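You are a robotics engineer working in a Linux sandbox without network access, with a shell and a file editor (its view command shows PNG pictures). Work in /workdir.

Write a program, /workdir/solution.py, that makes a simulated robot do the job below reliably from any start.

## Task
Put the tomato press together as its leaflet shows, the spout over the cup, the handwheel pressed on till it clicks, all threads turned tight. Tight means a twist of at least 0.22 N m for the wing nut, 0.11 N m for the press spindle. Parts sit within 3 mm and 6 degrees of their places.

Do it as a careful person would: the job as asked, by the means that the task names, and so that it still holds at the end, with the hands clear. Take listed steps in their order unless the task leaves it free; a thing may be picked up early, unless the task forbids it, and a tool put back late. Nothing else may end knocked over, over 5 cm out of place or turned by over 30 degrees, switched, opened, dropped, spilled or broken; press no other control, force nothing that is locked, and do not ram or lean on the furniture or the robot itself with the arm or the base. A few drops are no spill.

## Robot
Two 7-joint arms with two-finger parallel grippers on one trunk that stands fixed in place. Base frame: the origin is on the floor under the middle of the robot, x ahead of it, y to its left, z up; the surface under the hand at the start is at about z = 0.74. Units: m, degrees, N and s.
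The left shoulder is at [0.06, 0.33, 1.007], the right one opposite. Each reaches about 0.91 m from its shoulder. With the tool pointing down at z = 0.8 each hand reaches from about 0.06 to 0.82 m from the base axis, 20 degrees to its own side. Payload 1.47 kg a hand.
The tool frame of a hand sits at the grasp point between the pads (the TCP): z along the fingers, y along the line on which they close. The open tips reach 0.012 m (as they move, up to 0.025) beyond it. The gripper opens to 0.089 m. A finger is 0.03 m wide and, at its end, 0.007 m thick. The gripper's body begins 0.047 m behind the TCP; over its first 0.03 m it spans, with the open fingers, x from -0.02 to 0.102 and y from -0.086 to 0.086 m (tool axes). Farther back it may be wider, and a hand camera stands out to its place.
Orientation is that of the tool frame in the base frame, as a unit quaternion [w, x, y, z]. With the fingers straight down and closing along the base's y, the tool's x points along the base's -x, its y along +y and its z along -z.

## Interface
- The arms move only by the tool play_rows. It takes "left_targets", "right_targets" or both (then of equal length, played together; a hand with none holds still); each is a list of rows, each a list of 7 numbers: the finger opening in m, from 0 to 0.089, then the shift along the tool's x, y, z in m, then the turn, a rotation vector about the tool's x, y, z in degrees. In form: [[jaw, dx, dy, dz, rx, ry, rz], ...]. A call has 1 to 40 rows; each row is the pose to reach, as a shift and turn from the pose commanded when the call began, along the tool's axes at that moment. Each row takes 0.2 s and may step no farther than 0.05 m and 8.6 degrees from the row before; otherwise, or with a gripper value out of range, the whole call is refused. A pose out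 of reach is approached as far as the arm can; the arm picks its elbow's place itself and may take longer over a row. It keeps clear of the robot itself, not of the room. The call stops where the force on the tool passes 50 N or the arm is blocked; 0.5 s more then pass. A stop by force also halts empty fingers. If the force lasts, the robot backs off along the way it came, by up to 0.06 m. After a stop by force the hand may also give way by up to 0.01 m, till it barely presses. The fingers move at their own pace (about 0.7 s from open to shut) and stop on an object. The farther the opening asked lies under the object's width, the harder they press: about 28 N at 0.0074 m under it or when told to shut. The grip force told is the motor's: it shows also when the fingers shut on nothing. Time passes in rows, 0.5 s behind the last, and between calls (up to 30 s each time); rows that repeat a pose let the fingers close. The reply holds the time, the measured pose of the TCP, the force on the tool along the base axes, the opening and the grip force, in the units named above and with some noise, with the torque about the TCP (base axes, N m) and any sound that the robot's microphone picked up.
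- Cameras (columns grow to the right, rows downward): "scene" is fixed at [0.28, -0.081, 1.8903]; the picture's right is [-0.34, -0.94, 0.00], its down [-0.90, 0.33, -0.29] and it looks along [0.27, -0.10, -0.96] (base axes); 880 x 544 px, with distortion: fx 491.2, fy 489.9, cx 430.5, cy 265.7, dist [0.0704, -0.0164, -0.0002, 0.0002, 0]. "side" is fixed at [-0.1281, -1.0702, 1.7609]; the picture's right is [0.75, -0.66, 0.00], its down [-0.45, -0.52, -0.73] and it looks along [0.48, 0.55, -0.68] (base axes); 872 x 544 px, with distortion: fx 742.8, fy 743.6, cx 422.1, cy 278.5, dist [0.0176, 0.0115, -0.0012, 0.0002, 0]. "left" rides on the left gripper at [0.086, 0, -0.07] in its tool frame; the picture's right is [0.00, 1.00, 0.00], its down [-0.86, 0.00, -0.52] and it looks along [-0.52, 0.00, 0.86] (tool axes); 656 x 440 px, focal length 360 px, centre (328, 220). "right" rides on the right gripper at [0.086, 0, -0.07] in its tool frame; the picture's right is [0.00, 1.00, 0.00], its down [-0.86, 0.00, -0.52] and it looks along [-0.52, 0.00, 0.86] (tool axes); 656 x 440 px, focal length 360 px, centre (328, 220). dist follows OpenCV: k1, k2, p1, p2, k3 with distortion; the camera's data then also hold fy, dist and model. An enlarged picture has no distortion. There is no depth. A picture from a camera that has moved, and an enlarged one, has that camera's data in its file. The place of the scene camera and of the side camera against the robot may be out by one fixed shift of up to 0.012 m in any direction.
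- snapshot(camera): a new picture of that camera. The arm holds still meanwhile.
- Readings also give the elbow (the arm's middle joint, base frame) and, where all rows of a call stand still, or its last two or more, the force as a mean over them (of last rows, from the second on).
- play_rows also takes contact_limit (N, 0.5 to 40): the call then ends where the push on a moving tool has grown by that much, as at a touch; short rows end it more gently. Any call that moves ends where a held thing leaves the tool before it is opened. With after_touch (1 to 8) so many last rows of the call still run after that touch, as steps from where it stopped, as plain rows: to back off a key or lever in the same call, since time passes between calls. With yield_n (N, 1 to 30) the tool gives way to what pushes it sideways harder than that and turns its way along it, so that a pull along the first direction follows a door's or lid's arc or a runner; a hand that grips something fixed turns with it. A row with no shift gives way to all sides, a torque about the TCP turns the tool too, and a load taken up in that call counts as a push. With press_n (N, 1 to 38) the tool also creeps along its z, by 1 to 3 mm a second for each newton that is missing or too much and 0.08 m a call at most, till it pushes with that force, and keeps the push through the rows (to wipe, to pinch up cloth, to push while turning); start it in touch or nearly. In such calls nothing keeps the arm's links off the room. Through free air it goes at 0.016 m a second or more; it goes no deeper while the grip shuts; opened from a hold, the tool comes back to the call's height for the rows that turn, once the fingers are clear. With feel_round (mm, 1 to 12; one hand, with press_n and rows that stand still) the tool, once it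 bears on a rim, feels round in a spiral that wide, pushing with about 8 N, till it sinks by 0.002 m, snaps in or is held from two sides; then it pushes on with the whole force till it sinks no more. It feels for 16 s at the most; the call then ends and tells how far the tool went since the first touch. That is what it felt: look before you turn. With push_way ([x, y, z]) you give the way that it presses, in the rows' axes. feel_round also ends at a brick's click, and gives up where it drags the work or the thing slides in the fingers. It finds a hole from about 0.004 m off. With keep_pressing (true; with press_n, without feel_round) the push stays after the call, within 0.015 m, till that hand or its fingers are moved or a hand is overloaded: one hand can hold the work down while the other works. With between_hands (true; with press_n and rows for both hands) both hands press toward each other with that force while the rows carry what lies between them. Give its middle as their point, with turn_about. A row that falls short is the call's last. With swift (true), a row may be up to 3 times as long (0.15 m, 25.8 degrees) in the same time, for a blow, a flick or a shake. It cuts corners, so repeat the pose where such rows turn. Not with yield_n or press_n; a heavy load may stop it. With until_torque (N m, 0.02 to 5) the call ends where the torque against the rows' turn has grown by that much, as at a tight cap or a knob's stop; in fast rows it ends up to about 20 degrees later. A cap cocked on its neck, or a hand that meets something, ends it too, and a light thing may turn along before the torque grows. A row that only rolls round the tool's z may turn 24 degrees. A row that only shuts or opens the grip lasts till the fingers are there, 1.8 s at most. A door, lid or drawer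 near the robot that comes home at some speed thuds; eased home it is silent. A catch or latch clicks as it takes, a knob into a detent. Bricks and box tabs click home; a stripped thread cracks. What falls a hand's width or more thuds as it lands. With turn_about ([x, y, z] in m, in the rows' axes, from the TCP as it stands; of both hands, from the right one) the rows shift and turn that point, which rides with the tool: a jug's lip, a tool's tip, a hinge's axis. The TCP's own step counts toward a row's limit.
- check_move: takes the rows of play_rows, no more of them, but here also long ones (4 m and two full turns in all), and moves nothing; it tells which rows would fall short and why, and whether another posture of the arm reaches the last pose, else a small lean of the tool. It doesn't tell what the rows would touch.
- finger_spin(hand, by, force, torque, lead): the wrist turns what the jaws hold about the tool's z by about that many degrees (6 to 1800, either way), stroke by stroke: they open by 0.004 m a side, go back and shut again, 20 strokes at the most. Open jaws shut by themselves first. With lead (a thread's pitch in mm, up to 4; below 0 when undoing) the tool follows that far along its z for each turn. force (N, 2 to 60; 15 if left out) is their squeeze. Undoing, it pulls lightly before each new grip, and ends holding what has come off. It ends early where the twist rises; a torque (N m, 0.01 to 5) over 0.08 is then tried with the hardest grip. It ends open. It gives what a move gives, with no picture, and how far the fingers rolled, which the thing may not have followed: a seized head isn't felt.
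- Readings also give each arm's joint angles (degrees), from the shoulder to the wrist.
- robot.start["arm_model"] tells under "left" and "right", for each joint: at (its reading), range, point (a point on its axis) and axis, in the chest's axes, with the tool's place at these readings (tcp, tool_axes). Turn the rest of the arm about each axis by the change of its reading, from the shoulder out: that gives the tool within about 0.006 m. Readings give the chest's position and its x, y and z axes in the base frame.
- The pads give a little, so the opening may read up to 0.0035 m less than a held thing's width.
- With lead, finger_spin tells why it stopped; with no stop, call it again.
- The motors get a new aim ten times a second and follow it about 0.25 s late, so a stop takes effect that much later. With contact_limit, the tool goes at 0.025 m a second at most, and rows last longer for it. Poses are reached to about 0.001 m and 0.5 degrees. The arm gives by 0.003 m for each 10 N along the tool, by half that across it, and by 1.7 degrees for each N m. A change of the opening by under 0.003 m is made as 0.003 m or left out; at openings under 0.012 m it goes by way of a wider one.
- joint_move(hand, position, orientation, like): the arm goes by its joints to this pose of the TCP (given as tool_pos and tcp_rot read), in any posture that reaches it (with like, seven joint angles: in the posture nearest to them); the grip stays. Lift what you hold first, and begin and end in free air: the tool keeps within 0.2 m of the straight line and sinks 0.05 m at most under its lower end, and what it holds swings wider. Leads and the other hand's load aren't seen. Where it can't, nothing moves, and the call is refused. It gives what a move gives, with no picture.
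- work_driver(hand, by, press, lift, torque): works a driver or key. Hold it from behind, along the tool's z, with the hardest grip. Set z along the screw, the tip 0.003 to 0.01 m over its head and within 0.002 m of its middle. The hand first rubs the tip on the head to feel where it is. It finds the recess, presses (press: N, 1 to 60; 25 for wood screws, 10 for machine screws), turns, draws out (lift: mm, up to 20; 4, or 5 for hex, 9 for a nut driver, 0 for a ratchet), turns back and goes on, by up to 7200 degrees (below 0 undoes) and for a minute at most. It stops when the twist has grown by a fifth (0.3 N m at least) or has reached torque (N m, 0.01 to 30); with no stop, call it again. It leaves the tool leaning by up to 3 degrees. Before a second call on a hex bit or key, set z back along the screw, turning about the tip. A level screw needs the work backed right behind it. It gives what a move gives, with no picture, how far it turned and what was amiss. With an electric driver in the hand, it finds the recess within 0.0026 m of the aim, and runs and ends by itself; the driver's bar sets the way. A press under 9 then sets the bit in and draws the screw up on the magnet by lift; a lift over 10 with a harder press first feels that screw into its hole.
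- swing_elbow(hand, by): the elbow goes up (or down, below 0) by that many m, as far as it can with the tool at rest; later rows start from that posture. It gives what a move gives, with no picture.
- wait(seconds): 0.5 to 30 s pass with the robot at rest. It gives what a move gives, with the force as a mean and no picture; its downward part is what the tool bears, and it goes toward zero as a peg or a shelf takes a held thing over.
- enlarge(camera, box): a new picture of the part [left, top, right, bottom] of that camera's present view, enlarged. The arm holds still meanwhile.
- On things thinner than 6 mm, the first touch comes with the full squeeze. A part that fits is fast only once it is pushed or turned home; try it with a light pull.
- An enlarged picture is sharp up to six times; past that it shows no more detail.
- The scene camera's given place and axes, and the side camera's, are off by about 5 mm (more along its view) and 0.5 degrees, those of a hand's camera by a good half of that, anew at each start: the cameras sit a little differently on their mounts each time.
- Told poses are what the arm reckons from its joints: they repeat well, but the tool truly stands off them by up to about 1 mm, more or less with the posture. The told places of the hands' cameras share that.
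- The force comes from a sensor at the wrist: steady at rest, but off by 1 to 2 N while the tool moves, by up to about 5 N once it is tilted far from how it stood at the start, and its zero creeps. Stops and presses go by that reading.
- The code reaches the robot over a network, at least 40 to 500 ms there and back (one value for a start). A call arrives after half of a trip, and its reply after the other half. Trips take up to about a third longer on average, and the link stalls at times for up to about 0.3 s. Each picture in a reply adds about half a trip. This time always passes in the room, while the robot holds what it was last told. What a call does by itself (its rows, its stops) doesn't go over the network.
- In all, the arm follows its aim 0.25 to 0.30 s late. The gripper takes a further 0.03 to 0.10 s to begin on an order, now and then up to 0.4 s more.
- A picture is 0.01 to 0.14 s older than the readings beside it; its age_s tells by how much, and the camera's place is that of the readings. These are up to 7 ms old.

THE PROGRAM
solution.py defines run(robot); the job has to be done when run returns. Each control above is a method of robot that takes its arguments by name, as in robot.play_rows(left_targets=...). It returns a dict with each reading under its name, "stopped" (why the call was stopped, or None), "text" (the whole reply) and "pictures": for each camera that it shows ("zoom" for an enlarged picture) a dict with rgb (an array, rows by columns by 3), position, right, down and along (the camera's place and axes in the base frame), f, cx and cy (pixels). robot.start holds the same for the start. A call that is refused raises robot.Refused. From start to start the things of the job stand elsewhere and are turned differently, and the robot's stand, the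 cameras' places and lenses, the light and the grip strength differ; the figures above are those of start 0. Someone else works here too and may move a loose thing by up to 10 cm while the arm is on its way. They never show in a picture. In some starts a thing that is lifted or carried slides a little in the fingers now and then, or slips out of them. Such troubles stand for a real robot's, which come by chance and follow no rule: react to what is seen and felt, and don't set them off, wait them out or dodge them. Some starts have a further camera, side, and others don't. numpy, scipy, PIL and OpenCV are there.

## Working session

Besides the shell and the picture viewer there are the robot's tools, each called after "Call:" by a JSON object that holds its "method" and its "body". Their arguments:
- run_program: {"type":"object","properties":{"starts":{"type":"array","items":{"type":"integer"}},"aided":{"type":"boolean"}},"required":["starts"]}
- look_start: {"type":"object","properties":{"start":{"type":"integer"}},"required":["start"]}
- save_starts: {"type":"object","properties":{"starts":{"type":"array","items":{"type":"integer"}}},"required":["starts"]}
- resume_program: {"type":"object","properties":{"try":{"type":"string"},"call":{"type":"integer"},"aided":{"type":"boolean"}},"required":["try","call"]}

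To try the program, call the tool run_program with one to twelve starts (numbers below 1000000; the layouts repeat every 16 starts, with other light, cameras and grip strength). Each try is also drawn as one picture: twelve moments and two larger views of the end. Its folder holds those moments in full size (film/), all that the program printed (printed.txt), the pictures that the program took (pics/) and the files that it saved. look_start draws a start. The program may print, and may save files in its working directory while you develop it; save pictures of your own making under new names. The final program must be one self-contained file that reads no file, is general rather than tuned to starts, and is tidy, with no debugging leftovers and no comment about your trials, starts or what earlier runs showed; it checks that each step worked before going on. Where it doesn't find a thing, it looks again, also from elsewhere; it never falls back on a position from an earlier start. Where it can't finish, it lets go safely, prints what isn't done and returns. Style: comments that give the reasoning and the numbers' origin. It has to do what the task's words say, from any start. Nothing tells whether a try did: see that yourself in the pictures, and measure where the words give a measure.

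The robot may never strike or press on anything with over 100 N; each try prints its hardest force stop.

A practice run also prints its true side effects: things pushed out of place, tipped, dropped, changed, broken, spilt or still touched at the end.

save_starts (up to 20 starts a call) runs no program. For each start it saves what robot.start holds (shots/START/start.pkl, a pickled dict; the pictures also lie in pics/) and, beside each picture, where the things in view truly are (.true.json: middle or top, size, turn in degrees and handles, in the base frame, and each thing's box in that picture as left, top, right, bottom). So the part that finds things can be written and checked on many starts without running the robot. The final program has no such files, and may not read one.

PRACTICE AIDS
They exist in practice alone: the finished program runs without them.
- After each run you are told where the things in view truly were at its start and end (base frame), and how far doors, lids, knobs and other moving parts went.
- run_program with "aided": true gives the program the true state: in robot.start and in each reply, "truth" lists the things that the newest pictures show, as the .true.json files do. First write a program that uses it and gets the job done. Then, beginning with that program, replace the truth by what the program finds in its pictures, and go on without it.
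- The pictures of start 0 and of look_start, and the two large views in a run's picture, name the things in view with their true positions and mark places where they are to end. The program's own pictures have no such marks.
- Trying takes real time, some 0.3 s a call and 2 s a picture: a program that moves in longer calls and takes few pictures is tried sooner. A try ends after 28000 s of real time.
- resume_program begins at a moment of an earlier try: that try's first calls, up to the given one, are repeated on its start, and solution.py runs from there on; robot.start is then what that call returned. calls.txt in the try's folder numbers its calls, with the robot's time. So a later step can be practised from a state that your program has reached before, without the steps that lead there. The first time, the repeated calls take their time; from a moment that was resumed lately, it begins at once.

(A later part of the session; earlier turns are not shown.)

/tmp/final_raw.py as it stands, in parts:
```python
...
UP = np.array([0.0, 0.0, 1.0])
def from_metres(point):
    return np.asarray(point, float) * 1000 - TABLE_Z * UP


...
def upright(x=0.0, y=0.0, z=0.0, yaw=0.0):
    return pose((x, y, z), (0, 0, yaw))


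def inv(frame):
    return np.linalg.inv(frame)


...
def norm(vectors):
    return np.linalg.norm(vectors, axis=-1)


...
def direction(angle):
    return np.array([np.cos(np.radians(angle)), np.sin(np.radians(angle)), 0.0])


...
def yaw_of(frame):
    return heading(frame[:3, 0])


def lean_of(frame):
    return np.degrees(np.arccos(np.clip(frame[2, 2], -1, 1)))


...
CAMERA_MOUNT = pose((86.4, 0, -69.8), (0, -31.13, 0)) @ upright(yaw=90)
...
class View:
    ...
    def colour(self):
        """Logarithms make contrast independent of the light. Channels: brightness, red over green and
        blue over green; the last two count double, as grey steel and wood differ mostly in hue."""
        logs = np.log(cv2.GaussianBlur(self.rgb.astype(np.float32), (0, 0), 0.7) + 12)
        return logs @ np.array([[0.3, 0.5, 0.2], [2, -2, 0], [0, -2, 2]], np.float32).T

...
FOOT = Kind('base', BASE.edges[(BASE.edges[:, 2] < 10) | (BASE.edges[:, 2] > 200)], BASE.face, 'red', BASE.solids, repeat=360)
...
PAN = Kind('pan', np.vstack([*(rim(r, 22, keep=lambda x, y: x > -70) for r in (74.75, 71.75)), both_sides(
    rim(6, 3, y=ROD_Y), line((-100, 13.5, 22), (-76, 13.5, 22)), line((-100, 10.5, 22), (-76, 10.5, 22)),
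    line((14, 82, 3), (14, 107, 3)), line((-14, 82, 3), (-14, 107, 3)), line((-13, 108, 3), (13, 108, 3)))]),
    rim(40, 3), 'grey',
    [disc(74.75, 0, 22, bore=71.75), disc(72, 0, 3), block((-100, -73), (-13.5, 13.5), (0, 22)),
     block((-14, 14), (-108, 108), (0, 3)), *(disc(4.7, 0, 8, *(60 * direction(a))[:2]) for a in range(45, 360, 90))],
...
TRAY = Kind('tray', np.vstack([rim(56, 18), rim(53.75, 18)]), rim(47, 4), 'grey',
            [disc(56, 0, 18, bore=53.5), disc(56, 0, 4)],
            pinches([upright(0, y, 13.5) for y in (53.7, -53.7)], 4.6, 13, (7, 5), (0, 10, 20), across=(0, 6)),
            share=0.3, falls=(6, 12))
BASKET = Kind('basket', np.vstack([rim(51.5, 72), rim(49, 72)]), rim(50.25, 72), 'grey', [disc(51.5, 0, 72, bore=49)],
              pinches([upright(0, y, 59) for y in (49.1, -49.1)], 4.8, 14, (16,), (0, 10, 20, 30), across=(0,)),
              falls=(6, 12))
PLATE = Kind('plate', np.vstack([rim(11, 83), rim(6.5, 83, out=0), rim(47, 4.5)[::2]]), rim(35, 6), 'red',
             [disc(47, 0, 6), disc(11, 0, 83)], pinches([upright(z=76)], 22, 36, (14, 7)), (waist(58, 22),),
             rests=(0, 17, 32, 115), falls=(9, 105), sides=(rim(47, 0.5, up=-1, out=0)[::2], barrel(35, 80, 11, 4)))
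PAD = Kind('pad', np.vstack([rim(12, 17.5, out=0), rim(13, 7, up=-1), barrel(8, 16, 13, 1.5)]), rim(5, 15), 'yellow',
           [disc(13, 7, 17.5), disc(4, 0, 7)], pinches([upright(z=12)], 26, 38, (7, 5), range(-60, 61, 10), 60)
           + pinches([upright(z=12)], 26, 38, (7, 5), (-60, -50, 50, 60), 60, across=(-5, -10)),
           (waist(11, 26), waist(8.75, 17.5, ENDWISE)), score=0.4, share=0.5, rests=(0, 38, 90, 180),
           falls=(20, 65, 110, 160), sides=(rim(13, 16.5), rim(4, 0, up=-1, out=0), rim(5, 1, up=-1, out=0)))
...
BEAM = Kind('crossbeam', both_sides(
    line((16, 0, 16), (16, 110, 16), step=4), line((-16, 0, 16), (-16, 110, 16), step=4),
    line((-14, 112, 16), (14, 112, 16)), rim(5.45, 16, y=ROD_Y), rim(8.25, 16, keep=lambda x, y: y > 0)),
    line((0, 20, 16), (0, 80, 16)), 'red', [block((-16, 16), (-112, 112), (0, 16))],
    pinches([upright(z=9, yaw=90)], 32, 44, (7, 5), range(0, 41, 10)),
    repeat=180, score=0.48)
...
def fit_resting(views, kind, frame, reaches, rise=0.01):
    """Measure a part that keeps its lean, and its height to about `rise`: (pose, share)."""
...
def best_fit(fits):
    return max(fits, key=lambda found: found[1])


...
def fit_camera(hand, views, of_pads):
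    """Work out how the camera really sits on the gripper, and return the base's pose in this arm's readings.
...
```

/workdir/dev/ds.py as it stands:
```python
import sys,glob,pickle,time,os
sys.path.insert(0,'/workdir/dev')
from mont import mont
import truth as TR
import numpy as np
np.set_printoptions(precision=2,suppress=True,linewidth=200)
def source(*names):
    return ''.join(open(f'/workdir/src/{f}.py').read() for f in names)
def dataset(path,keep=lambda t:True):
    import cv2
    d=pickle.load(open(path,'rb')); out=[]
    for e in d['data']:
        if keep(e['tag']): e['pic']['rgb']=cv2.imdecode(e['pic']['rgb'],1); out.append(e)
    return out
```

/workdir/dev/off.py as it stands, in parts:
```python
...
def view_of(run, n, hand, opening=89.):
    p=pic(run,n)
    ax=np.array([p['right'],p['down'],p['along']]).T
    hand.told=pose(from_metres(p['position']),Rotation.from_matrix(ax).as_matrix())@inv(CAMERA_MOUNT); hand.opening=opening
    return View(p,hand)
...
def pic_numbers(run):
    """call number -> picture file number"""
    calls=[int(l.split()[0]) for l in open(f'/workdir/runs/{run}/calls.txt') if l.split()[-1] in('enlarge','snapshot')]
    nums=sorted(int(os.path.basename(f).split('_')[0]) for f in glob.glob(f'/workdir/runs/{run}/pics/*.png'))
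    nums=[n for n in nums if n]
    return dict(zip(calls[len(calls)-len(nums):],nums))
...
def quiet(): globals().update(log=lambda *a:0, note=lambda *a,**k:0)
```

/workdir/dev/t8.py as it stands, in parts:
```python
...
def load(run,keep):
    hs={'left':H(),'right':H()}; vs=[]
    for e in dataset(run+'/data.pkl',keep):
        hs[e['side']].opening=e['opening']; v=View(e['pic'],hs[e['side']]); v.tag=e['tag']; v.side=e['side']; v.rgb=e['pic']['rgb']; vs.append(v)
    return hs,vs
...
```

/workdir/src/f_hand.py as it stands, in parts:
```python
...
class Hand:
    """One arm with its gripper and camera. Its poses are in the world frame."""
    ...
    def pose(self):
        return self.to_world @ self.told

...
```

Call:
{"method": "run_program", "body": {"starts": [132,133,134,135,136,137,138,139,140,142]}}

```text
start 132: the program ran to its end; ended at 2456 s after 1131 calls; force stops 0; side effects: none; picture: runs/041_start132/film.png
truly, at the start (base frame, m): juice cup middle [0.423, -0.065, 0.77], turned 63.0 degrees; seed sieve middle [0.363, 0.07, 0.75], turned -51.0 degrees; juice pan middle [0.648, 0.053, 0.751], turned -81.0 degrees; drain tray middle [0.623, 0.253, 0.749], turned -174.0 degrees; press basket middle [0.369, -0.254, 0.776], turned -165.0 degrees; pressing plate middle [0.669, -0.42, 0.781], turned -93.0 degrees; thrust pad middle [0.547, -0.448, 0.749], turned 166.0 degrees; spacer tube middle [0.606, -0.531, 0.814], turned -91.0 degrees; washer middle [0.536, -0.53, 0.772], turned -91.0 degrees; spacer tube middle [0.663, -0.532, 0.814], turned -91.0 degrees; washer middle [0.535, -0.584, 0.772], turned -91.0 degrees; crossbeam middle [0.731, -0.24, 0.748], turned -102.0 degrees; wing nut middle [0.311, -0.557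, 0.751], turned 59.0 degrees; wing nut middle [0.755, -0.503, 0.751], turned 21.0 degrees; press spindle middle [0.36, -0.493, 0.753], turned 149.0 degrees; handwheel middle [0.899, -0.367, 0.754], turned 125.0 degrees
truly, at the end (base frame, m): juice cup middle [0.513, -0.235, 0.782], turned 43.0 degrees; seed sieve middle [0.513, -0.235, 0.806], turned -73.0 degrees; juice pan middle [0.609, -0.234, 0.831], turned -90.0 degrees; drain tray middle [0.62, -0.234, 0.833], turned -106.0 degrees; press basket middle [0.621, -0.234, 0.864], turned -156.0 degrees; pressing plate middle [0.62, -0.234, 0.869], turned -63.0 degrees; thrust pad middle [0.621, -0.234, 0.913], turned -153.0 degrees; spacer tube middle [0.62, -0.14, 0.876], turned -57.0 degrees; washer middle [0.62, -0.14, 0.945], turned -78.0 degrees; spacer tube middle [0.62, -0.328, 0.876], turned -70.0 degrees; washer middle [0.62, -0.328, 0.945], turned -90.0 degrees; crossbeam middle [0.62, -0.235, 0.936], turned 90.0 degrees; wing nut middle [0.62, -0.329, 0.957], turned -142.0 degrees; wing nut middle [0.62, -0.141, 0.957], turned 49.0 degrees; press spindle middle [0.62, -0.235, 0.957], turned -160.0 degrees; handwheel middle [0.62, -0.235, 0.992], turned 88.0 degrees
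The press is put together.

start 133: the program ran to its end; ended at 2257 s after 1088 calls; force stops 0; side effects: none; picture: runs/041_start133/film.png
truly, at the start (base frame, m): juice cup middle [0.436, 0.227, 0.77], turned 62.0 degrees; seed sieve middle [0.454, 0.085, 0.75], turned -71.0 degrees; juice pan middle [0.685, 0.277, 0.751], turned -84.0 degrees; drain tray middle [0.629, 0.494, 0.749], turned -102.0 degrees; press basket middle [0.42, -0.196, 0.776], turned -156.0 degrees; pressing plate middle [0.676, -0.18, 0.781], turned -104.0 degrees; thrust pad middle [0.695, -0.453, 0.749], turned 27.0 degrees; spacer tube middle [0.654, -0.299, 0.814], turned -90.0 degrees; washer middle [0.584, -0.299, 0.772], turned -90.0 degrees; spacer tube middle [0.711, -0.3, 0.814], turned -90.0 degrees; washer middle [0.583, -0.353, 0.772], turned -90.0 degrees; crossbeam middle [0.793, 0.017, 0.748], turned -90.0 degrees; wing nut middle [0.761, -0.427, 0.751], turned -53.0 degrees; wing nut middle [0.815, -0.331, 0.751], turned 143.0 degrees; press spindle middle [0.498, -0.347, 0.753], turned 24.0 degrees; handwheel middle [0.88, -0.133, 0.754], turned -86.0 degrees
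truly, at the end (base frame, m): juice cup middle [0.563, 0.016, 0.782], turned 49.0 degrees; seed sieve middle [0.563, 0.015, 0.806], turned -78.0 degrees; juice pan middle [0.658, 0.016, 0.831], turned -90.0 degrees; drain tray middle [0.67, 0.016, 0.833], turned -159.0 degrees; press basket middle [0.669, 0.016, 0.864], turned -145.0 degrees; pressing plate middle [0.67, 0.016, 0.869], turned -84.0 degrees; thrust pad middle [0.67, 0.017, 0.913], turned 57.0 degrees; spacer tube middle [0.67, 0.109, 0.876], turned -24.0 degrees; washer middle [0.67, 0.11, 0.945], turned -41.0 degrees; spacer tube middle [0.669, -0.079, 0.876], turned -57.0 degrees; washer middle [0.67, -0.079, 0.945], turned -51.0 degrees; crossbeam middle [0.67, 0.015, 0.936], turned -90.0 degrees; wing nut middle [0.669, -0.079, 0.957], turned 64.0 degrees; wing nut middle [0.67, 0.109, 0.957], turned -132.0 degrees; press spindle middle [0.67, 0.015, 0.957], turned -106.0 degrees; handwheel middle [0.67, 0.015, 0.992], turned -123.0 degrees
The press is put together.

start 134: the program ran to its end; ended at 2815 s after 1145 calls; force stops 0; side effects: none; picture: runs/041_start134/film.png
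truly, at the start (base frame, m): juice cup middle [0.402, 0.071, 0.77], turned 27.0 degrees; seed sieve middle [0.431, 0.228, 0.75], turned -98.0 degrees; juice pan middle [0.68, 0.28, 0.751], turned 1.0 degrees; drain tray middle [0.412, 0.476, 0.749], turned 142.0 degrees; press basket middle [0.397, -0.108, 0.776], turned 61.0 degrees; pressing plate middle [0.585, -0.181, 0.781], turned -83.0 degrees; thrust pad middle [0.676, -0.445, 0.749], turned 161.0 degrees; spacer tube middle [0.64, -0.306, 0.814], turned -84.0 degrees; washer middle [0.571, -0.313, 0.772], turned -84.0 degrees; spacer tube middle [0.697, -0.3, 0.814], turned -84.0 degrees; washer middle [0.576, -0.367, 0.772], turned -84.0 degrees; crossbeam middle [0.784, 0.057, 0.748], turned -88.0 degrees; wing nut middle [0.354, -0.226, 0.751], turned -48.0 degrees; wing nut middle [0.484, -0.227, 0.751], turned 91.0 degrees; press spindle middle [0.738, -0.174, 0.753], turned 77.0 degrees; handwheel middle [0.902, -0.221, 0.754], turned 19.0 degrees
truly, at the end (base frame, m): juice cup middle [0.564, 0.015, 0.782], turned 9.0 degrees; seed sieve middle [0.565, 0.015, 0.806], turned -98.0 degrees; juice pan middle [0.658, 0.016, 0.831], turned -90.0 degrees; drain tray middle [0.67, 0.016, 0.833], turned 88.0 degrees; press basket middle [0.671, 0.016, 0.864], turned 75.0 degrees; pressing plate middle [0.671, 0.016, 0.869], turned -71.0 degrees; thrust pad middle [0.671, 0.016, 0.913], turned 151.0 degrees; spacer tube middle [0.67, -0.078, 0.876], turned -72.0 degrees; washer middle [0.671, 0.11, 0.945], turned -80.0 degrees; spacer tube middle [0.67, 0.11, 0.876], turned -14.0 degrees; washer middle [0.67, -0.078, 0.945], turned -75.0 degrees; crossbeam middle [0.671, 0.016, 0.936], turned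 -90.0 degrees; wing nut middle [0.67, -0.079, 0.957], turned 50.0 degrees; wing nut middle [0.67, 0.109, 0.957], turned -161.0 degrees; press spindle middle [0.671, 0.016, 0.957], turned 178.0 degrees; handwheel middle [0.671, 0.016, 0.992], turned -7.0 degrees
The press is put together.

start 135: the program ran to its end; ended at 2226 s after 1128 calls; force stops 0; side effects: none; picture: runs/041_start135/film.png
truly, at the start (base frame, m): juice cup middle [0.51, 0.262, 0.77], turned -22.0 degrees; seed sieve middle [0.731, 0.445, 0.75], turned 144.0 degrees; juice pan middle [0.733, 0.267, 0.751], turned -86.0 degrees; drain tray middle [0.486, 0.47, 0.749], turned -180.0 degrees; press basket middle [0.568, -0.186, 0.776], turned -97.0 degrees; pressing plate middle [0.766, -0.182, 0.781], turned -98.0 degrees; thrust pad middle [0.724, -0.454, 0.749], turned -57.0 degrees; spacer tube middle [0.648, -0.306, 0.814], turned -83.0 degrees; washer middle [0.578, -0.314, 0.772], turned -83.0 degrees; spacer tube middle [0.704, -0.299, 0.814], turned -83.0 degrees; washer middle [0.584, -0.367, 0.772], turned -83.0 degrees; crossbeam middle [0.809, 0.02, 0.748], turned -90.0 degrees; wing nut middle [0.663, -0.181, 0.751], turned -52.0 degrees; wing nut middle [0.62, -0.458, 0.751], turned -92.0 degrees; press spindle middle [0.433, -0.308, 0.753], turned 179.0 degrees; handwheel middle [0.871, -0.336, 0.754], turned 166.0 degrees
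truly, at the end (base frame, m): juice cup middle [0.563, 0.015, 0.782], turned -37.0 degrees; seed sieve middle [0.564, 0.016, 0.806], turned 123.0 degrees; juice pan middle [0.656, 0.014, 0.831], turned -90.0 degrees; drain tray middle [0.669, 0.014, 0.833], turned 137.0 degrees; press basket middle [0.67, 0.015, 0.864], turned -59.0 degrees; pressing plate middle [0.671, 0.016, 0.869], turned -80.0 degrees; thrust pad middle [0.671, 0.015, 0.913], turned -13.0 degrees; spacer tube middle [0.671, -0.078, 0.876], turned -63.0 degrees; washer middle [0.67, 0.109, 0.945], turned -74.0 degrees; spacer tube middle [0.671, 0.11, 0.876], turned -19.0 degrees; washer middle [0.67, -0.078, 0.945], turned -74.0 degrees; crossbeam middle [0.67, 0.016, 0.936], turned -90.0 degrees; wing nut middle [0.67, 0.109, 0.957], turned -135.0 degrees; wing nut middle [0.67, -0.079, 0.957], turned 52.0 degrees; press spindle middle [0.67, 0.016, 0.957], turned -85.0 degrees; handwheel middle [0.67, 0.016, 0.992], turned -160.0 degrees
The press is put together.

start 136: the program ran to its end; ended at 2639 s after 1111 calls; force stops 0; side effects: none; picture: runs/041_start136/film.png
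truly, at the start (base frame, m): juice cup middle [0.367, -0.228, 0.77], turned 40.0 degrees; seed sieve middle [0.445, -0.027, 0.75], turned -160.0 degrees; juice pan middle [0.653, 0.027, 0.751], turned -90.0 degrees; drain tray middle [0.494, 0.229, 0.749], turned 131.0 degrees; press basket middle [0.4, -0.414, 0.776], turned 94.0 degrees; pressing plate middle [0.706, -0.481, 0.781], turned -92.0 degrees; thrust pad middle [0.617, -0.705, 0.749], turned 57.0 degrees; spacer tube middle [0.55, -0.573, 0.814], turned -90.0 degrees; washer middle [0.48, -0.573, 0.772], turned -90.0 degrees; spacer tube middle [0.607, -0.573, 0.814], turned -90.0 degrees; washer middle [0.48, -0.627, 0.772], turned -90.0 degrees; crossbeam middle [0.74, -0.211, 0.748], turned -80.0 degrees; wing nut middle [0.684, -0.612, 0.751], turned -124.0 degrees; wing nut middle [0.379, -0.672, 0.751], turned -89.0 degrees; press spindle middle [0.784, -0.613, 0.753], turned -11.0 degrees; handwheel middle [0.9, -0.461, 0.754], turned -134.0 degrees
truly, at the end (base frame, m): juice cup middle [0.514, -0.235, 0.782], turned 42.0 degrees; seed sieve middle [0.514, -0.235, 0.807], turned -153.0 degrees; juice pan middle [0.608, -0.236, 0.831], turned -90.0 degrees; drain tray middle [0.621, -0.235, 0.833], turned 134.0 degrees; press basket middle [0.62, -0.235, 0.864], turned 129.0 degrees; pressing plate middle [0.621, -0.236, 0.869], turned -65.0 degrees; thrust pad middle [0.621, -0.235, 0.913], turned 150.0 degrees; spacer tube middle [0.62, -0.328, 0.876], turned -70.0 degrees; washer middle [0.621, -0.141, 0.945], turned -76.0 degrees; spacer tube middle [0.621, -0.141, 0.876], turned -47.0 degrees; washer middle [0.621, -0.329, 0.945], turned -82.0 degrees; crossbeam middle [0.62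, -0.236, 0.936], turned -91.0 degrees; wing nut middle [0.62, -0.141, 0.957], turned -131.0 degrees; wing nut middle [0.62, -0.329, 0.957], turned 33.0 degrees; press spindle middle [0.62, -0.236, 0.957], turned -55.0 degrees; handwheel middle [0.62, -0.236, 0.992], turned -156.0 degrees
The press is put together.

start 137: the program ran to its end; ended at 2766 s after 1311 calls; force stops 0; side effects: none; picture: runs/041_start137/film.png
truly, at the start (base frame, m): juice cup middle [0.476, 0.04, 0.77], turned -82.0 degrees; seed sieve middle [0.634, 0.378, 0.75], turned -175.0 degrees; juice pan middle [0.712, 0.165, 0.751], turned -92.0 degrees; drain tray middle [0.488, 0.264, 0.749], turned -95.0 degrees; press basket middle [0.566, -0.282, 0.776], turned -86.0 degrees; pressing plate middle [0.714, -0.29, 0.781], turned -63.0 degrees; thrust pad middle [0.479, -0.296, 0.749], turned -12.0 degrees; spacer tube middle [0.623, -0.406, 0.814], turned -86.0 degrees; washer middle [0.553, -0.411, 0.772], turned -86.0 degrees; spacer tube middle [0.68, -0.401, 0.814], turned -86.0 degrees; washer middle [0.557, -0.465, 0.772], turned -86.0 degrees; crossbeam middle [0.761, -0.097, 0.748], turned -92.0 degrees; wing nut middle [0.677, -0.545, 0.751], turned -16.0 degrees; wing nut middle [0.519, -0.525, 0.751], turned 174.0 degrees; press spindle middle [0.351, -0.339, 0.753], turned 23.0 degrees; handwheel middle [0.852, -0.468, 0.754], turned 37.0 degrees
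truly, at the end (base frame, m): juice cup middle [0.564, -0.085, 0.782], turned -84.0 degrees; seed sieve middle [0.565, -0.085, 0.806], turned 116.0 degrees; juice pan middle [0.658, -0.085, 0.831], turned -90.0 degrees; drain tray middle [0.67, -0.084, 0.833], turned -62.0 degrees; press basket middle [0.67, -0.084, 0.864], turned -69.0 degrees; pressing plate middle [0.67, -0.084, 0.869], turned -55.0 degrees; thrust pad middle [0.671, -0.084, 0.913], turned -32.0 degrees; spacer tube middle [0.67, -0.178, 0.876], turned -56.0 degrees; washer middle [0.669, 0.01, 0.945], turned -70.0 degrees; spacer tube middle [0.67, 0.009, 0.876], turned -48.0 degrees; washer middle [0.67, -0.178, 0.945], turned -77.0 degrees; crossbeam middle [0.67, -0.085, 0.936], turned -90.0 degrees; wing nut middle [0.67, -0.179, 0.957], turned 50.0 degrees; wing nut middle [0.67, 0.009, 0.957], turned -113.0 degrees; press spindle middle [0.67, -0.085, 0.957], turned -86.0 degrees; handwheel middle [0.67, -0.085, 0.992], turned 56.0 degrees
Trouble: the part slipped out of the right hand.
Trouble: the part slipped out of the right hand.
Trouble: the part slipped out of the right hand.
The press is put together.

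start 138: the program ran to its end; ended at 2692 s after 1219 calls; force stops 0; side effects: none; picture: runs/041_start138/film.png
truly, at the start (base frame, m): juice cup middle [0.428, -0.014, 0.77], turned 171.0 degrees; seed sieve middle [0.561, 0.151, 0.75], turned 5.0 degrees; juice pan middle [0.706, 0.212, 0.751], turned -92.0 degrees; drain tray middle [0.51, 0.319, 0.749], turned -51.0 degrees; press basket middle [0.496, -0.24, 0.776], turned -83.0 degrees; pressing plate middle [0.891, -0.384, 0.781], turned -64.0 degrees; thrust pad middle [0.457, -0.14, 0.749], turned 21.0 degrees; spacer tube middle [0.583, -0.379, 0.814], turned -101.0 degrees; washer middle [0.515, -0.366, 0.772], turned -101.0 degrees; spacer tube middle [0.639, -0.389, 0.814], turned -101.0 degrees; washer middle [0.504, -0.419, 0.772], turned -101.0 degrees; crossbeam middle [0.779, -0.043, 0.748], turned -91.0 degrees; wing nut middle [0.725, -0.38, 0.751], turned 34.0 degrees; wing nut middle [0.73, -0.242, 0.751], turned 165.0 degrees; press spindle middle [0.613, -0.268, 0.753], turned 61.0 degrees; handwheel middle [0.912, -0.241, 0.754], turned -123.0 degrees
truly, at the end (base frame, m): juice cup middle [0.565, -0.035, 0.782], turned 166.0 degrees; seed sieve middle [0.565, -0.034, 0.806], turned -23.0 degrees; juice pan middle [0.658, -0.036, 0.831], turned -90.0 degrees; drain tray middle [0.67, -0.036, 0.833], turned -121.0 degrees; press basket middle [0.67, -0.035, 0.864], turned -75.0 degrees; pressing plate middle [0.67, -0.035, 0.869], turned -65.0 degrees; thrust pad middle [0.671, -0.035, 0.913], turned 55.0 degrees; spacer tube middle [0.671, 0.059, 0.876], turned -98.0 degrees; washer middle [0.67, 0.058, 0.945], turned -56.0 degrees; spacer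 tube middle [0.669, -0.129, 0.876], turned -93.0 degrees; washer middle [0.67, -0.129, 0.945], turned -76.0 degrees; crossbeam middle [0.67, -0.036, 0.936], turned -90.0 degrees; wing nut middle [0.67, -0.129, 0.957], turned 49.0 degrees; wing nut middle [0.67, 0.059, 0.957], turned -146.0 degrees; press spindle middle [0.67, -0.036, 0.957], turned -179.0 degrees; handwheel middle [0.67, -0.036, 0.992], turned -112.0 degrees
Trouble: the part slipped out of the left hand.
Trouble: the crossbeam has slid too far in the fingers to be carried.
Trouble: the part slipped out of the right hand.
The press is put together.

start 139: the program ran to its end; ended at 2191 s after 1117 calls; force stops 0; side effects: none; picture: runs/041_start139/film.png
truly, at the start (base frame, m): juice cup middle [0.475, 0.159, 0.77], turned 162.0 degrees; seed sieve middle [0.52, 0.248, 0.75], turned -1.0 degrees; juice pan middle [0.702, 0.227, 0.751], turned -90.0 degrees; drain tray middle [0.477, 0.362, 0.749], turned -89.0 degrees; press basket middle [0.401, -0.123, 0.776], turned -112.0 degrees; pressing plate middle [0.845, -0.433, 0.781], turned -45.0 degrees; thrust pad middle [0.462, -0.33, 0.749], turned -109.0 degrees; spacer tube middle [0.625, -0.357, 0.814], turned -90.0 degrees; washer middle [0.555, -0.357, 0.772], turned -90.0 degrees; spacer tube middle [0.682, -0.357, 0.814], turned -90.0 degrees; washer middle [0.555, -0.411, 0.772], turned -90.0 degrees; crossbeam middle [0.802, -0.012, 0.748], turned -93.0 degrees; wing nut middle [0.534, -0.266, 0.751], turned 28.0 degrees; wing nut middle [0.726, -0.494, 0.751], turned -115.0 degrees; press spindle middle [0.604, -0.549, 0.753], turned -109.0 degrees; handwheel middle [0.914, -0.266, 0.754], turned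 146.0 degrees
truly, at the end (base frame, m): juice cup middle [0.564, -0.035, 0.782], turned 126.0 degrees; seed sieve middle [0.564, -0.035, 0.806], turned -44.0 degrees; juice pan middle [0.656, -0.034, 0.831], turned -90.0 degrees; drain tray middle [0.669, -0.035, 0.833], turned -77.0 degrees; press basket middle [0.67, -0.035, 0.864], turned -127.0 degrees; pressing plate middle [0.669, -0.035, 0.869], turned -14.0 degrees; thrust pad middle [0.67, -0.036, 0.913], turned -59.0 degrees; spacer tube middle [0.669, -0.13, 0.876], turned -69.0 degrees; washer middle [0.67, 0.058, 0.945], turned -60.0 degrees; spacer tube middle [0.67, 0.058, 0.876], turned -67.0 degrees; washer middle [0.668, -0.129, 0.945], turned -74.0 degrees; crossbeam middle [0.669, -0.036, 0.936], turned -90.0 degrees; wing nut middle [0.67, 0.059, 0.957], turned 40.0 degrees; wing nut middle [0.669, -0.129, 0.957], turned -137.0 degrees; press spindle middle [0.669, -0.036, 0.957], turned -98.0 degrees; handwheel middle [0.669, -0.036, 0.992], turned 151.0 degrees
The press is put together.

start 140: the program ran to its end; ended at 2906 s after 1285 calls; force stops 0; side effects: none; picture: runs/041_start140/film.png
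truly, at the start (base frame, m): juice cup middle [0.448, 0.254, 0.77], turned -74.0 degrees; seed sieve middle [0.493, 0.364, 0.75], turned -4.0 degrees; juice pan middle [0.71, 0.369, 0.751], turned -89.0 degrees; drain tray middle [0.524, 0.546, 0.749], turned -16.0 degrees; press basket middle [0.57, -0.085, 0.776], turned -90.0 degrees; pressing plate middle [0.707, -0.083, 0.781], turned -85.0 degrees; thrust pad middle [0.572, -0.294, 0.751], turned -58.0 degrees; spacer tube middle [0.622, -0.219, 0.814], turned -113.0 degrees; washer middle [0.557, -0.192, 0.772], turned -113.0 degrees; spacer tube middle [0.674, -0.242, 0.814], turned -113.0 degrees; washer middle [0.536, -0.241, 0.772], turned -113.0 degrees; crossbeam middle [0.794, 0.055, 0.748], turned -90.0 degrees; wing nut middle [0.758, -0.227, 0.751], turned 151.0 degrees; wing nut middle [0.794, -0.302, 0.751], turned 145.0 degrees; press spindle middle [0.475, -0.009, 0.753], turned 37.0 degrees; handwheel middle [0.86, -0.182, 0.754], turned -169.0 degrees
truly, at the end (base frame, m): juice cup middle [0.564, 0.115, 0.782], turned -73.0 degrees; seed sieve middle [0.564, 0.115, 0.806], turned -64.0 degrees; juice pan middle [0.658, 0.116, 0.831], turned -90.0 degrees; drain tray middle [0.67, 0.115, 0.833], turned -97.0 degrees; press basket middle [0.67, 0.115, 0.864], turned -75.0 degrees; pressing plate middle [0.671, 0.115, 0.869], turned -61.0 degrees; thrust pad middle [0.67, 0.115, 0.913], turned 27.0 degrees; spacer tube middle [0.67, 0.21, 0.876], turned -88.0 degrees; washer middle [0.67, 0.209, 0.945], turned -102.0 degrees; spacer tube middle [0.67, 0.021, 0.876], turned -98.0 degrees; washer middle [0.67, 0.021, 0.945], turned -55.0 degrees; crossbeam middle [0.67, 0.116, 0.936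], turned -90.0 degrees; wing nut middle [0.67, 0.209, 0.957], turned -161.0 degrees; wing nut middle [0.67, 0.021, 0.957], turned -118.0 degrees; press spindle middle [0.67, 0.116, 0.957], turned -89.0 degrees; handwheel middle [0.67, 0.116, 0.992], turned -154.0 degrees
Trouble: the part slipped out of the left hand.
Trouble: the part slipped out of the left hand.
The press is put together.

start 142: the program ran to its end; ended at 3197 s after 1307 calls; force stops 1, the hardest at 50 N; side effects: none; picture: runs/041_start142/film.png
truly, at the start (base frame, m): juice cup middle [0.425, 0.226, 0.77], turned -174.0 degrees; seed sieve middle [0.464, 0.104, 0.75], turned 114.0 degrees; juice pan middle [0.69, 0.499, 0.751], turned 64.0 degrees; drain tray middle [0.442, 0.378, 0.749], turned 167.0 degrees; press basket middle [0.574, -0.08, 0.776], turned -96.0 degrees; pressing plate middle [0.829, -0.099, 0.781], turned 176.0 degrees; thrust pad middle [0.482, -0.106, 0.749], turned 104.0 degrees; spacer tube middle [0.628, -0.184, 0.814], turned -86.0 degrees; washer middle [0.558, -0.189, 0.772], turned -86.0 degrees; spacer tube middle [0.685, -0.18, 0.814], turned -86.0 degrees; washer middle [0.562, -0.243, 0.772], turned -86.0 degrees; crossbeam middle [0.789, 0.173, 0.748], turned -88.0 degrees; wing nut middle [0.758, -0.343, 0.751], turned -169.0 degrees; wing nut middle [0.658, -0.32, 0.751], turned -98.0 degrees; press spindle middle [0.588, -0.375, 0.753], turned -98.0 degrees; handwheel middle [0.819, -0.226, 0.754], turned 158.0 degrees
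truly, at the end (base frame, m): juice cup middle [0.563, 0.114, 0.782], turned 180.0 degrees; seed sieve middle [0.563, 0.114, 0.806], turned 107.0 degrees; juice pan middle [0.656, 0.114, 0.831], turned -90.0 degrees; drain tray middle [0.667, 0.113, 0.833], turned 141.0 degrees; press basket middle [0.668, 0.114, 0.864], turned -69.0 degrees; pressing plate middle [0.667, 0.113, 0.869], turned -163.0 degrees; thrust pad middle [0.667, 0.112, 0.913], turned -128.0 degrees; spacer tube middle [0.669, 0.021, 0.876], turned -74.0 degrees; washer middle [0.668, 0.209, 0.945], turned -114.0 degrees; spacer tube middle [0.668, 0.209, 0.876], turned -38.0 degrees; washer middle [0.67, 0.021, 0.945], turned -59.0 degrees; crossbeam middle [0.668, 0.115, 0.936], turned -90.0 degrees; wing nut middle [0.67, 0.021, 0.957], turned -125.0 degrees; wing nut middle [0.668, 0.209, 0.957], turned -162.0 degrees; press spindle middle [0.668, 0.115, 0.957], turned -114.0 degrees; handwheel middle [0.668, 0.115, 0.992], turned 152.0 degrees
Trouble: the pan has slid too far in the fingers to be carried.
The press is put together.
```

```bash
cd /workdir; cmp solution.py dev/final_041.py && echo same; ls runs/041_start142; cat runs/041_start142/printed.txt | cut -c1-300; grep -v -E 'play_rows$|enlarge$' runs/041_start142/calls.txt | head -30; wc -l runs/041_start142/calls.txt
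```

```text
same
calls.txt
film
film.png
pics
printed.txt
solution.py
Trouble: the pan has slid too far in the fingers to be carried.
The press is put together.
3 6.7 s joint_move
4 10.7 s joint_move
7 17.7 s snapshot
15 36.5 s joint_move
27 58.1 s joint_move
193 498.3 s joint_move
200 517.4 s joint_move
349 861.7 s joint_move
440 1104.4 s joint_move
511 1301.8 s joint_move
562 1460.6 s joint_move
610 1612.7 s joint_move
685 1796.7 s joint_move
734 1944.2 s joint_move
1152 2862.6 s joint_move
1307 runs/041_start142/calls.txt
```

View /workdir/runs/041_start142/film.png

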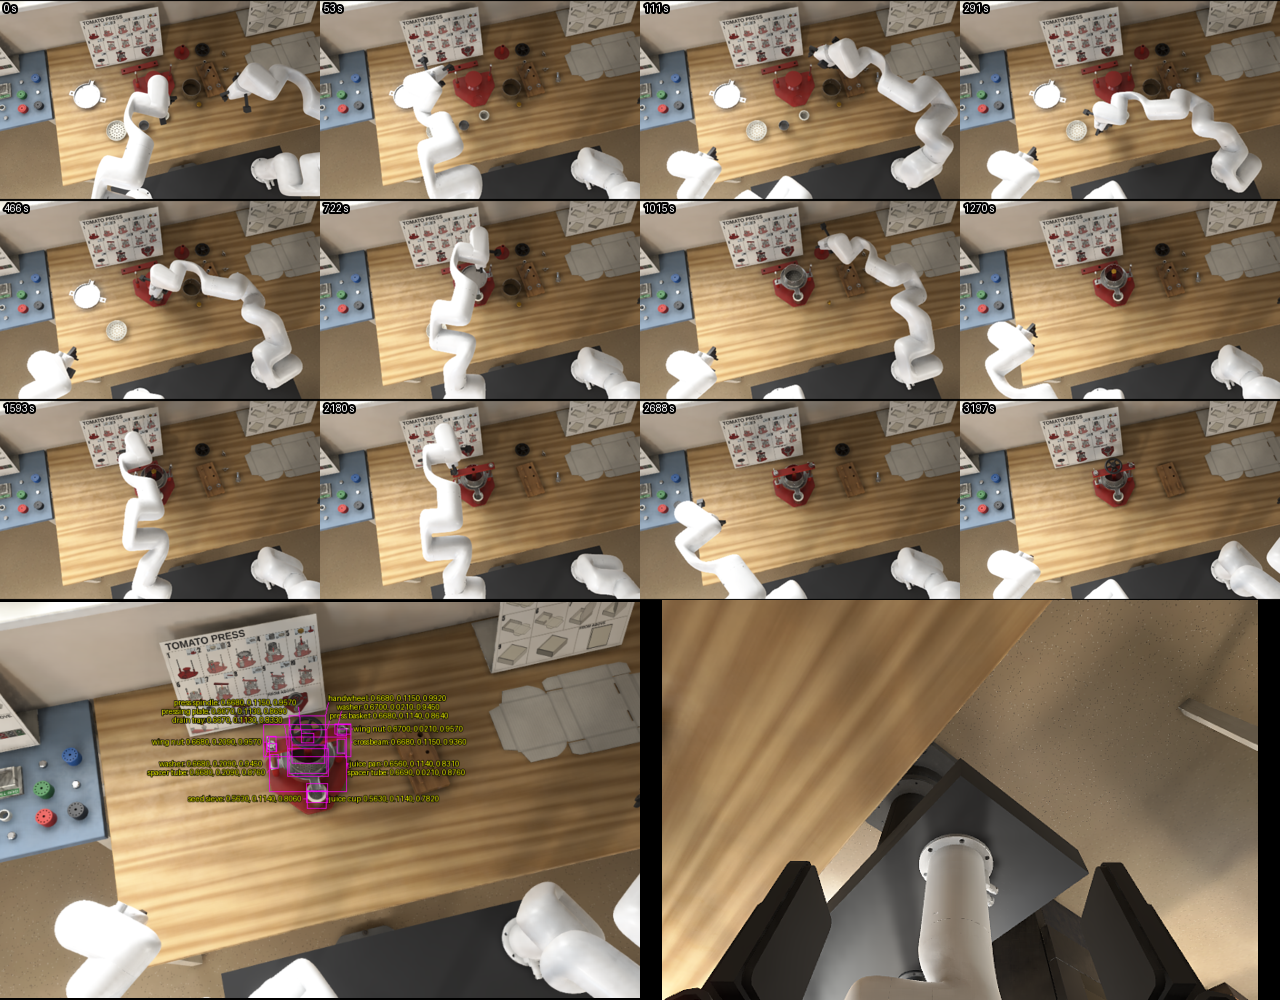

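```bash
cd /workdir; cat dev/t29.py; sed -n 30,60p dev/off.py; cat dev/mont.py; head -3 runs/041_start142/calls.txt; cat runs/041_start142/pics/$(ls runs/041_start142/pics | grep json | tail -1)
```

```text
from off import *; quiet()
run=sys.argv[1]; m=pic_numbers(run)
vs=[n for n in notes(run) if n['tag']=='view']
def meas(calls, kind, place):
    views=[noted_view(run,v,m) for v in vs if v['call'] in calls]
    f,s=best_fit(fit_resting(views,kind,upright(*(np.array(place)+d)),(2,1.5,1,0.7,0.4),0.01) for d in [0*UP]+[3*direction(a) for a in range(0,360,60)])
    return f[:3,3].round(1), round(s,2), len(views)
print([v['call'] for v in vs if v['call']>int(sys.argv[2])])
for a in sys.argv[3:]:
    calls=[int(x) for x in a.split(',')]
    print(calls,'basket',*meas(calls,BASKET,(0,0,88)),'pan',*meas(calls,PAN,(0,0,80)),'tray',*meas(calls,TRAY,(0,0,84)))
def notes(run):
    out=[]
    with open(f'/workdir/runs/{run}/notes.pkl','rb') as f:
        while True:
            try: out.append(pickle.load(f))
            except EOFError: return out
class FakeHand: pass
def noted_view(run, n, m):
    h=FakeHand(); h.__dict__.update({k:n[k] for k in('side','told','opening','to_world','mount_error','table_colour')})
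    return View(pic(run,m[n['call']]),h)
def held_cases(runs):
    for run in runs:
        m=pic_numbers(run); up=0; v=None
        for n in notes(run):
            if n['tag']=='view': v=n
            if n['tag']=='meddle': up=n['up']
            if n['tag']=='held': yield run,n,up,(lambda v=v,m=m,run=run: noted_view(run,v,m))
RUNS24=[f'024_start{s}' for s in (49,50,52,53,54,57,58,60,61,63)]
def overlay(view, edges, frames, label='', gamma=0.7):
    im=(255*(view.rgb[...,::-1]/255.)**gamma).astype(np.uint8).copy()
    for frame,col in zip(frames,((0,255,0),(0,0,255),(255,255,0))):
        for x,y in view.project(view.edge_points(edges,frame)[0]): cv2.circle(im,(int(round(x)),int(round(y))),1,col,-1)
    cv2.putText(im,label,(4,16),0,0.55,(255,255,0),1); return im
def grid(ims,cols,w=500):
    ims=[cv2.resize(i,(w,int(w*0.67)),interpolation=cv2.INTER_AREA) for i in ims]; ims+=[0*ims[0]]*(-len(ims)%cols)
    cv2.imwrite('/workdir/pics/m.png',np.vstack([np.hstack(ims[i:i+cols]) for i in range(0,len(ims),cols)]))
def quiet(): globals().update(log=lambda *a:0, note=lambda *a,**k:0)
import sys
from PIL import Image, ImageDraw
import numpy as np
def mont(files,out,cols=2,gain=None,w=None):
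    ims=[Image.open(f).convert('RGB') if isinstance(f,str) else Image.fromarray(f) for f in files]
    if w: ims=[i.resize((w,int(i.height*w/i.width)),Image.LANCZOS) for i in ims]
    W=max(i.width for i in ims);H=max(i.height for i in ims)
    M=Image.new('RGB',(W*cols,H*((len(ims)+cols-1)//cols)))
    for k,i in enumerate(ims):
        if gain: i=Image.fromarray((255*(np.array(i)/255.)**gain).astype('uint8'))
        if isinstance(files[k],str): ImageDraw.Draw(i).text((2,2),files[k].split('/')[-1],fill=(0,255,255))
        M.paste(i,((k%cols)*W,(k//cols)*H))
    M.save(out)
if __name__=='__main__':
    a=sys.argv[1:]; cols=2; gain=None; w=None
    while a[0].startswith('-'):
        if a[0]=='-c': cols=int(a[1])
        if a[0]=='-g': gain=float(a[1])
        if a[0]=='-w': w=int(a[1])
        a=a[2:]
    mont(a,'/workdir/pics/m.png',cols,gain,w)
1 1.2 s play_rows
2 2.5 s play_rows
3 6.7 s joint_move
{"position": [0.7055, 0.2684, 1.1298], "right": [0.8541, -0.5201, 0.0035], "down": [-0.4465, -0.7296, 0.518], "along": [-0.267, -0.444, -0.8554], "f": 1596.2, "cx": 345.7, "cy": 437.2, "age_s": 0.024}
```

```bash
cd /workdir/dev; cat > t31.py <<'E'
from off import *
quiet()
run=sys.argv[1]
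m=pic_numbers(run); T={int(l.split()[0]):float(l.split()[1]) for l in open(f'/workdir/runs/{run}/calls.txt')}
B=np.array([float(sys.argv[2]),float(sys.argv[3]),0])
for c in sorted(m):
    if c<int(sys.argv[4]): continue
    f=sorted(glob.glob(f'/workdir/runs/{run}/pics/{m[c]:03d}_*.json'))[0]; p=json.load(open(f))
    ax=np.array([p['right'],p['down'],p['along']]).T
    t=pose(from_metres(p['position']),Rotation.from_matrix(ax).as_matrix())@inv(CAMERA_MOUNT)
    print(c,m[c],int(T[c]),(t[:3,3]-B).round().astype(int),int(180-lean_of(t)),end=' | ')
E
python3 t31.py 041_start142 670 115 760
```

```text
762 824 2006 [ -11 -119  295] 9 | 766 828 2018 [  -9 -418  102] 0 | 769 831 2024 [ -30 -435  102] 0 | 772 834 2030 [  -9 -453  102] 0 | 776 838 2045 [ -12 -434   62] 0 | 787 849 2064 [ -12 -434   62] 0 | 791 854 2074 [-231   -2   61] 0 | 803 866 2106 [-220   14  102] 0 | 806 869 2113 [-247    8  101] 0 | 809 872 2119 [-237  -17  102] 0 | 813 876 2130 [-232    0   62] 0 | 824 887 2149 [-232    0   61] 0 | 827 890 2155 [ -2  95 267] 0 | 839 903 2180 [ -4 112 321] 0 | 843 907 2189 [-11  79 320] 0 | 847 911 2198 [ -4 113 320] 0 | 851 915 2206 [ -9  79 320] 0 | 946 1011 2405 [  91 -439  102] 0 | 949 1014 2411 [  70 -457  102] 0 | 952 1017 2418 [  91 -474  101] 0 | 956 1022 2430 [  85 -459   64] 9 | 967 1033 2449 [  84 -458   63] 10 | 970 1036 2456 [  0 -97 262] 9 | 982 1048 2479 [-28 -91 318] 9 | 986 1052 2488 [ -11 -119  318] 10 | 992 1058 2509 [-11 -69 318] 10 | 996 1062 2518 [-27 -98 318] 9 | 1081 1149 2698 [ -77 -473  104] 0 | 1084 1152 2705 [-100 -489  104] 0 | 1087 1155 2711 [ -80 -508  103] 0 | 1091 1159 2726 [ -82 -489   58] 0 | 1102 1170 2744 [ -82 -490   58] 0 | 1106 1174 2754 [-232    0   58] 0 | 1116 1184 2784 [-219   14  104] 0 | 1119 1187 2790 [-247    9  104] 0 | 1122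 1190 2797 [-237  -17  104] 0 | 1126 1194 2809 [-207   10   66] 30 | 1137 1205 2828 [-207    9   67] 30 | 1141 1210 2837 [ -6 -14 286] 50 | 1155 1224 2868 [ -9  21 326] 5 | 1159 1228 2877 [-20 -11 326] 4 | 1163 1232 2885 [-11  21 326] 5 | 1167 1236 2894 [-21 -10 327] 5 | 1247 1317 3057 [ 127 -325  106] 15 | 1250 1320 3063 [ 116 -346  103] 10 | 1253 1323 3070 [ 131 -362  106] 15 | 1257 1327 3082 [ 149 -340   74] 30 | 1268 1338 3100 [ 149 -340   73] 29 | 1272 1342 3108 [ -1  -1 315] 30 | 1278 1348 3118 [ -1   0 285] 30 | 1287 1358 3142 [-40  -9 340] 19 | 1291 1362 3151 [-20 -36 340] 19 | 
```

```bash
cd /workdir/dev; cat > t32.py <<'E'
from off import *
quiet()
run='041_start142'; m=pic_numbers(run); cs=sorted(m)
B=upright(670,115)
def told(c):
    p=json.load(open(sorted(glob.glob(f'/workdir/runs/{run}/pics/{m[c]:03d}_*.json'))[0]))
    return pose(from_metres(p['position']),Rotation.from_matrix(np.array([p['right'],p['down'],p['along']]).T).as_matrix())@inv(CAMERA_MOUNT)
print([(c,(told(c)[:3,3]-B[:3,3]).round().astype(int).tolist()) for c in cs if c<80])
print([(c,(told(c)[:3,3]-B[:3,3]).round().astype(int).tolist()) for c in cs if 200<c<763 and told(c)[2,3]>120 and norm((told(c)-B)[:2,3])<170])
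E
python3 t32.py
```

```text
[(7, [-101, -14, 392]), (10, [27, -17, 333]), (13, [-124, -54, 308]), (18, [-122, -103, 289]), (21, [-124, 40, 311]), (22, [-124, 40, 311]), (25, [-31, 146, 289]), (30, [-64, 111, 307]), (33, [-229, 120, 345]), (34, [-229, 120, 345]), (35, [-229, 120, 345]), (36, [-229, 120, 345]), (39, [71, 121, 346]), (40, [71, 121, 346]), (41, [71, 121, 346]), (42, [71, 121, 346]), (45, [71, 381, 346]), (46, [71, 381, 346]), (47, [71, 381, 346]), (48, [71, 381, 346]), (51, [-229, 381, 343]), (52, [-229, 381, 343]), (53, [-229, 381, 343]), (54, [-229, 381, 343]), (59, [-31, -7, 337]), (62, [-30, -118, 307]), (65, [11, -142, 289]), (68, [-110, -68, 310]), (69, [-110, -68, 310]), (72, [-149, 69, 289]), (75, [-136, 22, 307]), (79, [-228, -120, 346])]
[(239, [-71, -46, 372]), (242, [-35, -3, 378]), (245, [-34, 55, 372]), (274, [-92, 0, 265]), (281, [-92, 0, 198]), (289, [-15, -21, 273]), (293, [0, 17, 274]), (322, [-29, -46, 142]), (331, [-1, 18, 192]), (335, [-13, -14, 193]), (370, [-26, -43, 193]), (379, [-2, 18, 250]), (383, [-12, -13, 251]), (414, [-5, -2, 269]), (424, [-35, -4, 219]), (428, [-15, -32, 218]), (485, [-21, -5, 211]), (493, [-1, 19, 267]), (497, [-13, -13, 267]), (532, [-7, 92, 342]), (544, [-5, 112, 279]), (548, [-10, 80, 280]), (582, [-4, -92, 341]), (593, [-6, -73, 278]), (597, [-21, -102, 277]), (601, [74, 40, 212]), (604, [96, 64, 215]), (607, [81, 106, 238]), (653, [-2, 1, 265]), (660, [-1, 1, 222]), (667, [-32, -13, 392]), (671, [-18, 30, 392]), (706, [-1, 94, 260]), (715, [-5, 112, 298]), (719, [-11, 79, 297]), (749, [5, -91, 263]), (758, [-29, -91, 295]), (762, [-11, -119, 295])]
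```

```bash
cd /workdir/dev; cat > t32.py <<'E'
from off import *
quiet()
run='041_start142'; m=pic_numbers(run)
hs=[Hand(R,'left'),Hand(R,'right')]
for h,(cal,pad) in zip(hs,(((10,13,18,21,25,30),22),((59,62,65,68,72,75),69))):
    h.to_world=inv(upright(670,115))
    views=[view_of(run,m[c],h) for c in cal]; pads=view_of(run,m[pad],h)
    h.table_colour=np.median(view_of(run,m[33],h).colour[::4,::4],(0,1))
    b=fit_camera(h,views,pads); print(h.side,b[:3,3].round(2),round(yaw_of(b),2)); h.to_world=inv(b)@h.to_world
def meas(views, kind, place):
    f,s=best_fit(fit_resting(views,kind,upright(*(np.array(place)+d)),(2,1.5,1,0.7,0.4),0.01) for d in [0*UP]+[3*direction(a) for a in range(0,360,90)])
    return '%s (%.1f %.1f y%.1f s%.2f)'%(kind.name,*f[:2,3],yaw_of(f),s)
for calls,side,kinds in (((289,293),0,'F P'),((331,335),0,'F P T'),((379,383),0,'P T B'),((424,428),1,'P B L'),((493,497),0,'B L D'),((667,671),1,'F P T B M'),((667,671),0,'F P T B M'),
    ((839,843,847,851),0,'P B M'),((982,986,992,996),1,'P B M'),((1155,1159),0,'P B M D'),((1163,1167),0,'P B M D'),((1287,1291),1,'P T B M'),((1278,),1,'P T B M')):
    views=[view_of(run,m[c],hs[side]) for c in calls]
    K=dict(F=(FOOT,(0,0,0)),P=(PAN,(0,0,80)),T=(TRAY,(0,0,84)),B=(BASKET,(0,0,88)),L=(PLATE,(0,0,88)),D=(PAD,(0,0,164)),M=(BEAM,(0,0,188)))
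    print(calls,side,*[meas(views,*K[k]) for k in kinds.split()],flush=True)
E
python3 t32.py 2>&1 | tail -20; python3 mont.py -c 4 -g 0.7 -w 420 $(for n in 1210 1224 1228 1232 1236 1342 1348 1358 1362; do ls ../runs/041_start142/pics/${n}_*.png; done)
```

```text
left [-0.75  0.99 -0.09] 0.03
right [-0.47  0.28  0.05] 0.16
(289, 293) 0 base (0.4 -0.3 y-0.0 s0.33) pan (-0.7 -1.6 y-0.2 s0.76)
(331, 335) 0 base (-0.5 -0.5 y-0.4 s0.23) pan (-1.1 -1.3 y-0.1 s0.85) tray (-0.4 -3.2 y0.0 s0.43)
(379, 383) 0 pan (-1.1 -1.5 y-0.2 s0.49) tray (0.3 0.4 y0.0 s0.34) basket (-0.6 -0.8 y0.0 s0.74)
(424, 428) 1 pan (-0.9 -1.1 y-0.3 s0.46) basket (-0.6 -0.5 y0.0 s0.84) plate (-0.5 0.3 y0.0 s0.79)
(493, 497) 0 basket (-1.1 -1.8 y0.0 s0.95) plate (-2.5 -0.3 y0.0 s0.49) pad (-1.9 -2.7 y0.0 s0.95)
(667, 671) 1 base (0.0 0.4 y0.5 s0.35) pan (-3.2 -0.3 y0.0 s0.28) tray (-2.9 -0.7 y0.0 s0.30) basket (-0.1 0.1 y0.0 s0.33) crossbeam (1.3 -0.9 y0.2 s0.37)
(667, 671) 0 base (-0.0 -0.2 y0.2 s0.41) pan (-1.3 -1.6 y-0.2 s0.42) tray (0.2 -0.3 y0.0 s0.32) basket (-1.0 -1.5 y0.0 s0.62) crossbeam (-0.9 -0.5 y-0.2 s0.63)
(839, 843, 847, 851) 0 pan (-0.9 -0.7 y-0.5 s0.47) basket (1.4 -2.6 y0.0 s0.44) crossbeam (-0.7 -2.6 y-0.1 s0.68)
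(982, 986, 992, 996) 1 pan (-0.5 -3.1 y-0.2 s0.39) basket (0.1 -0.4 y0.0 s0.42) crossbeam (-0.1 0.5 y-0.1 s0.46)
(1155, 1159) 0 pan (-3.5 0.9 y1.0 s0.34) basket (-0.1 -3.3 y0.0 s0.41) crossbeam (-1.7 -0.5 y0.3 s0.65) pad (0.3 -1.4 y0.0 s0.48)
(1163, 1167) 0 pan (-3.5 0.7 y0.5 s0.32) basket (-0.0 -3.2 y0.0 s0.40) crossbeam (-1.6 -0.8 y0.4 s0.67) pad (0.9 -2.1 y0.0 s0.46)
(1287, 1291) 1 pan (-1.5 -2.1 y0.0 s0.32) tray (-3.0 -1.2 y0.0 s0.26) basket (-2.5 -1.3 y0.0 s0.37) crossbeam (-1.6 -1.1 y0.6 s0.37)
(1278,) 1 pan (1.0 -3.7 y-0.5 s0.15) tray (-0.1 -0.3 y0.0 s0.10) basket (-3.5 0.0 y0.0 s0.15) crossbeam (0.1 3.6 y0.2 s0.22)
```

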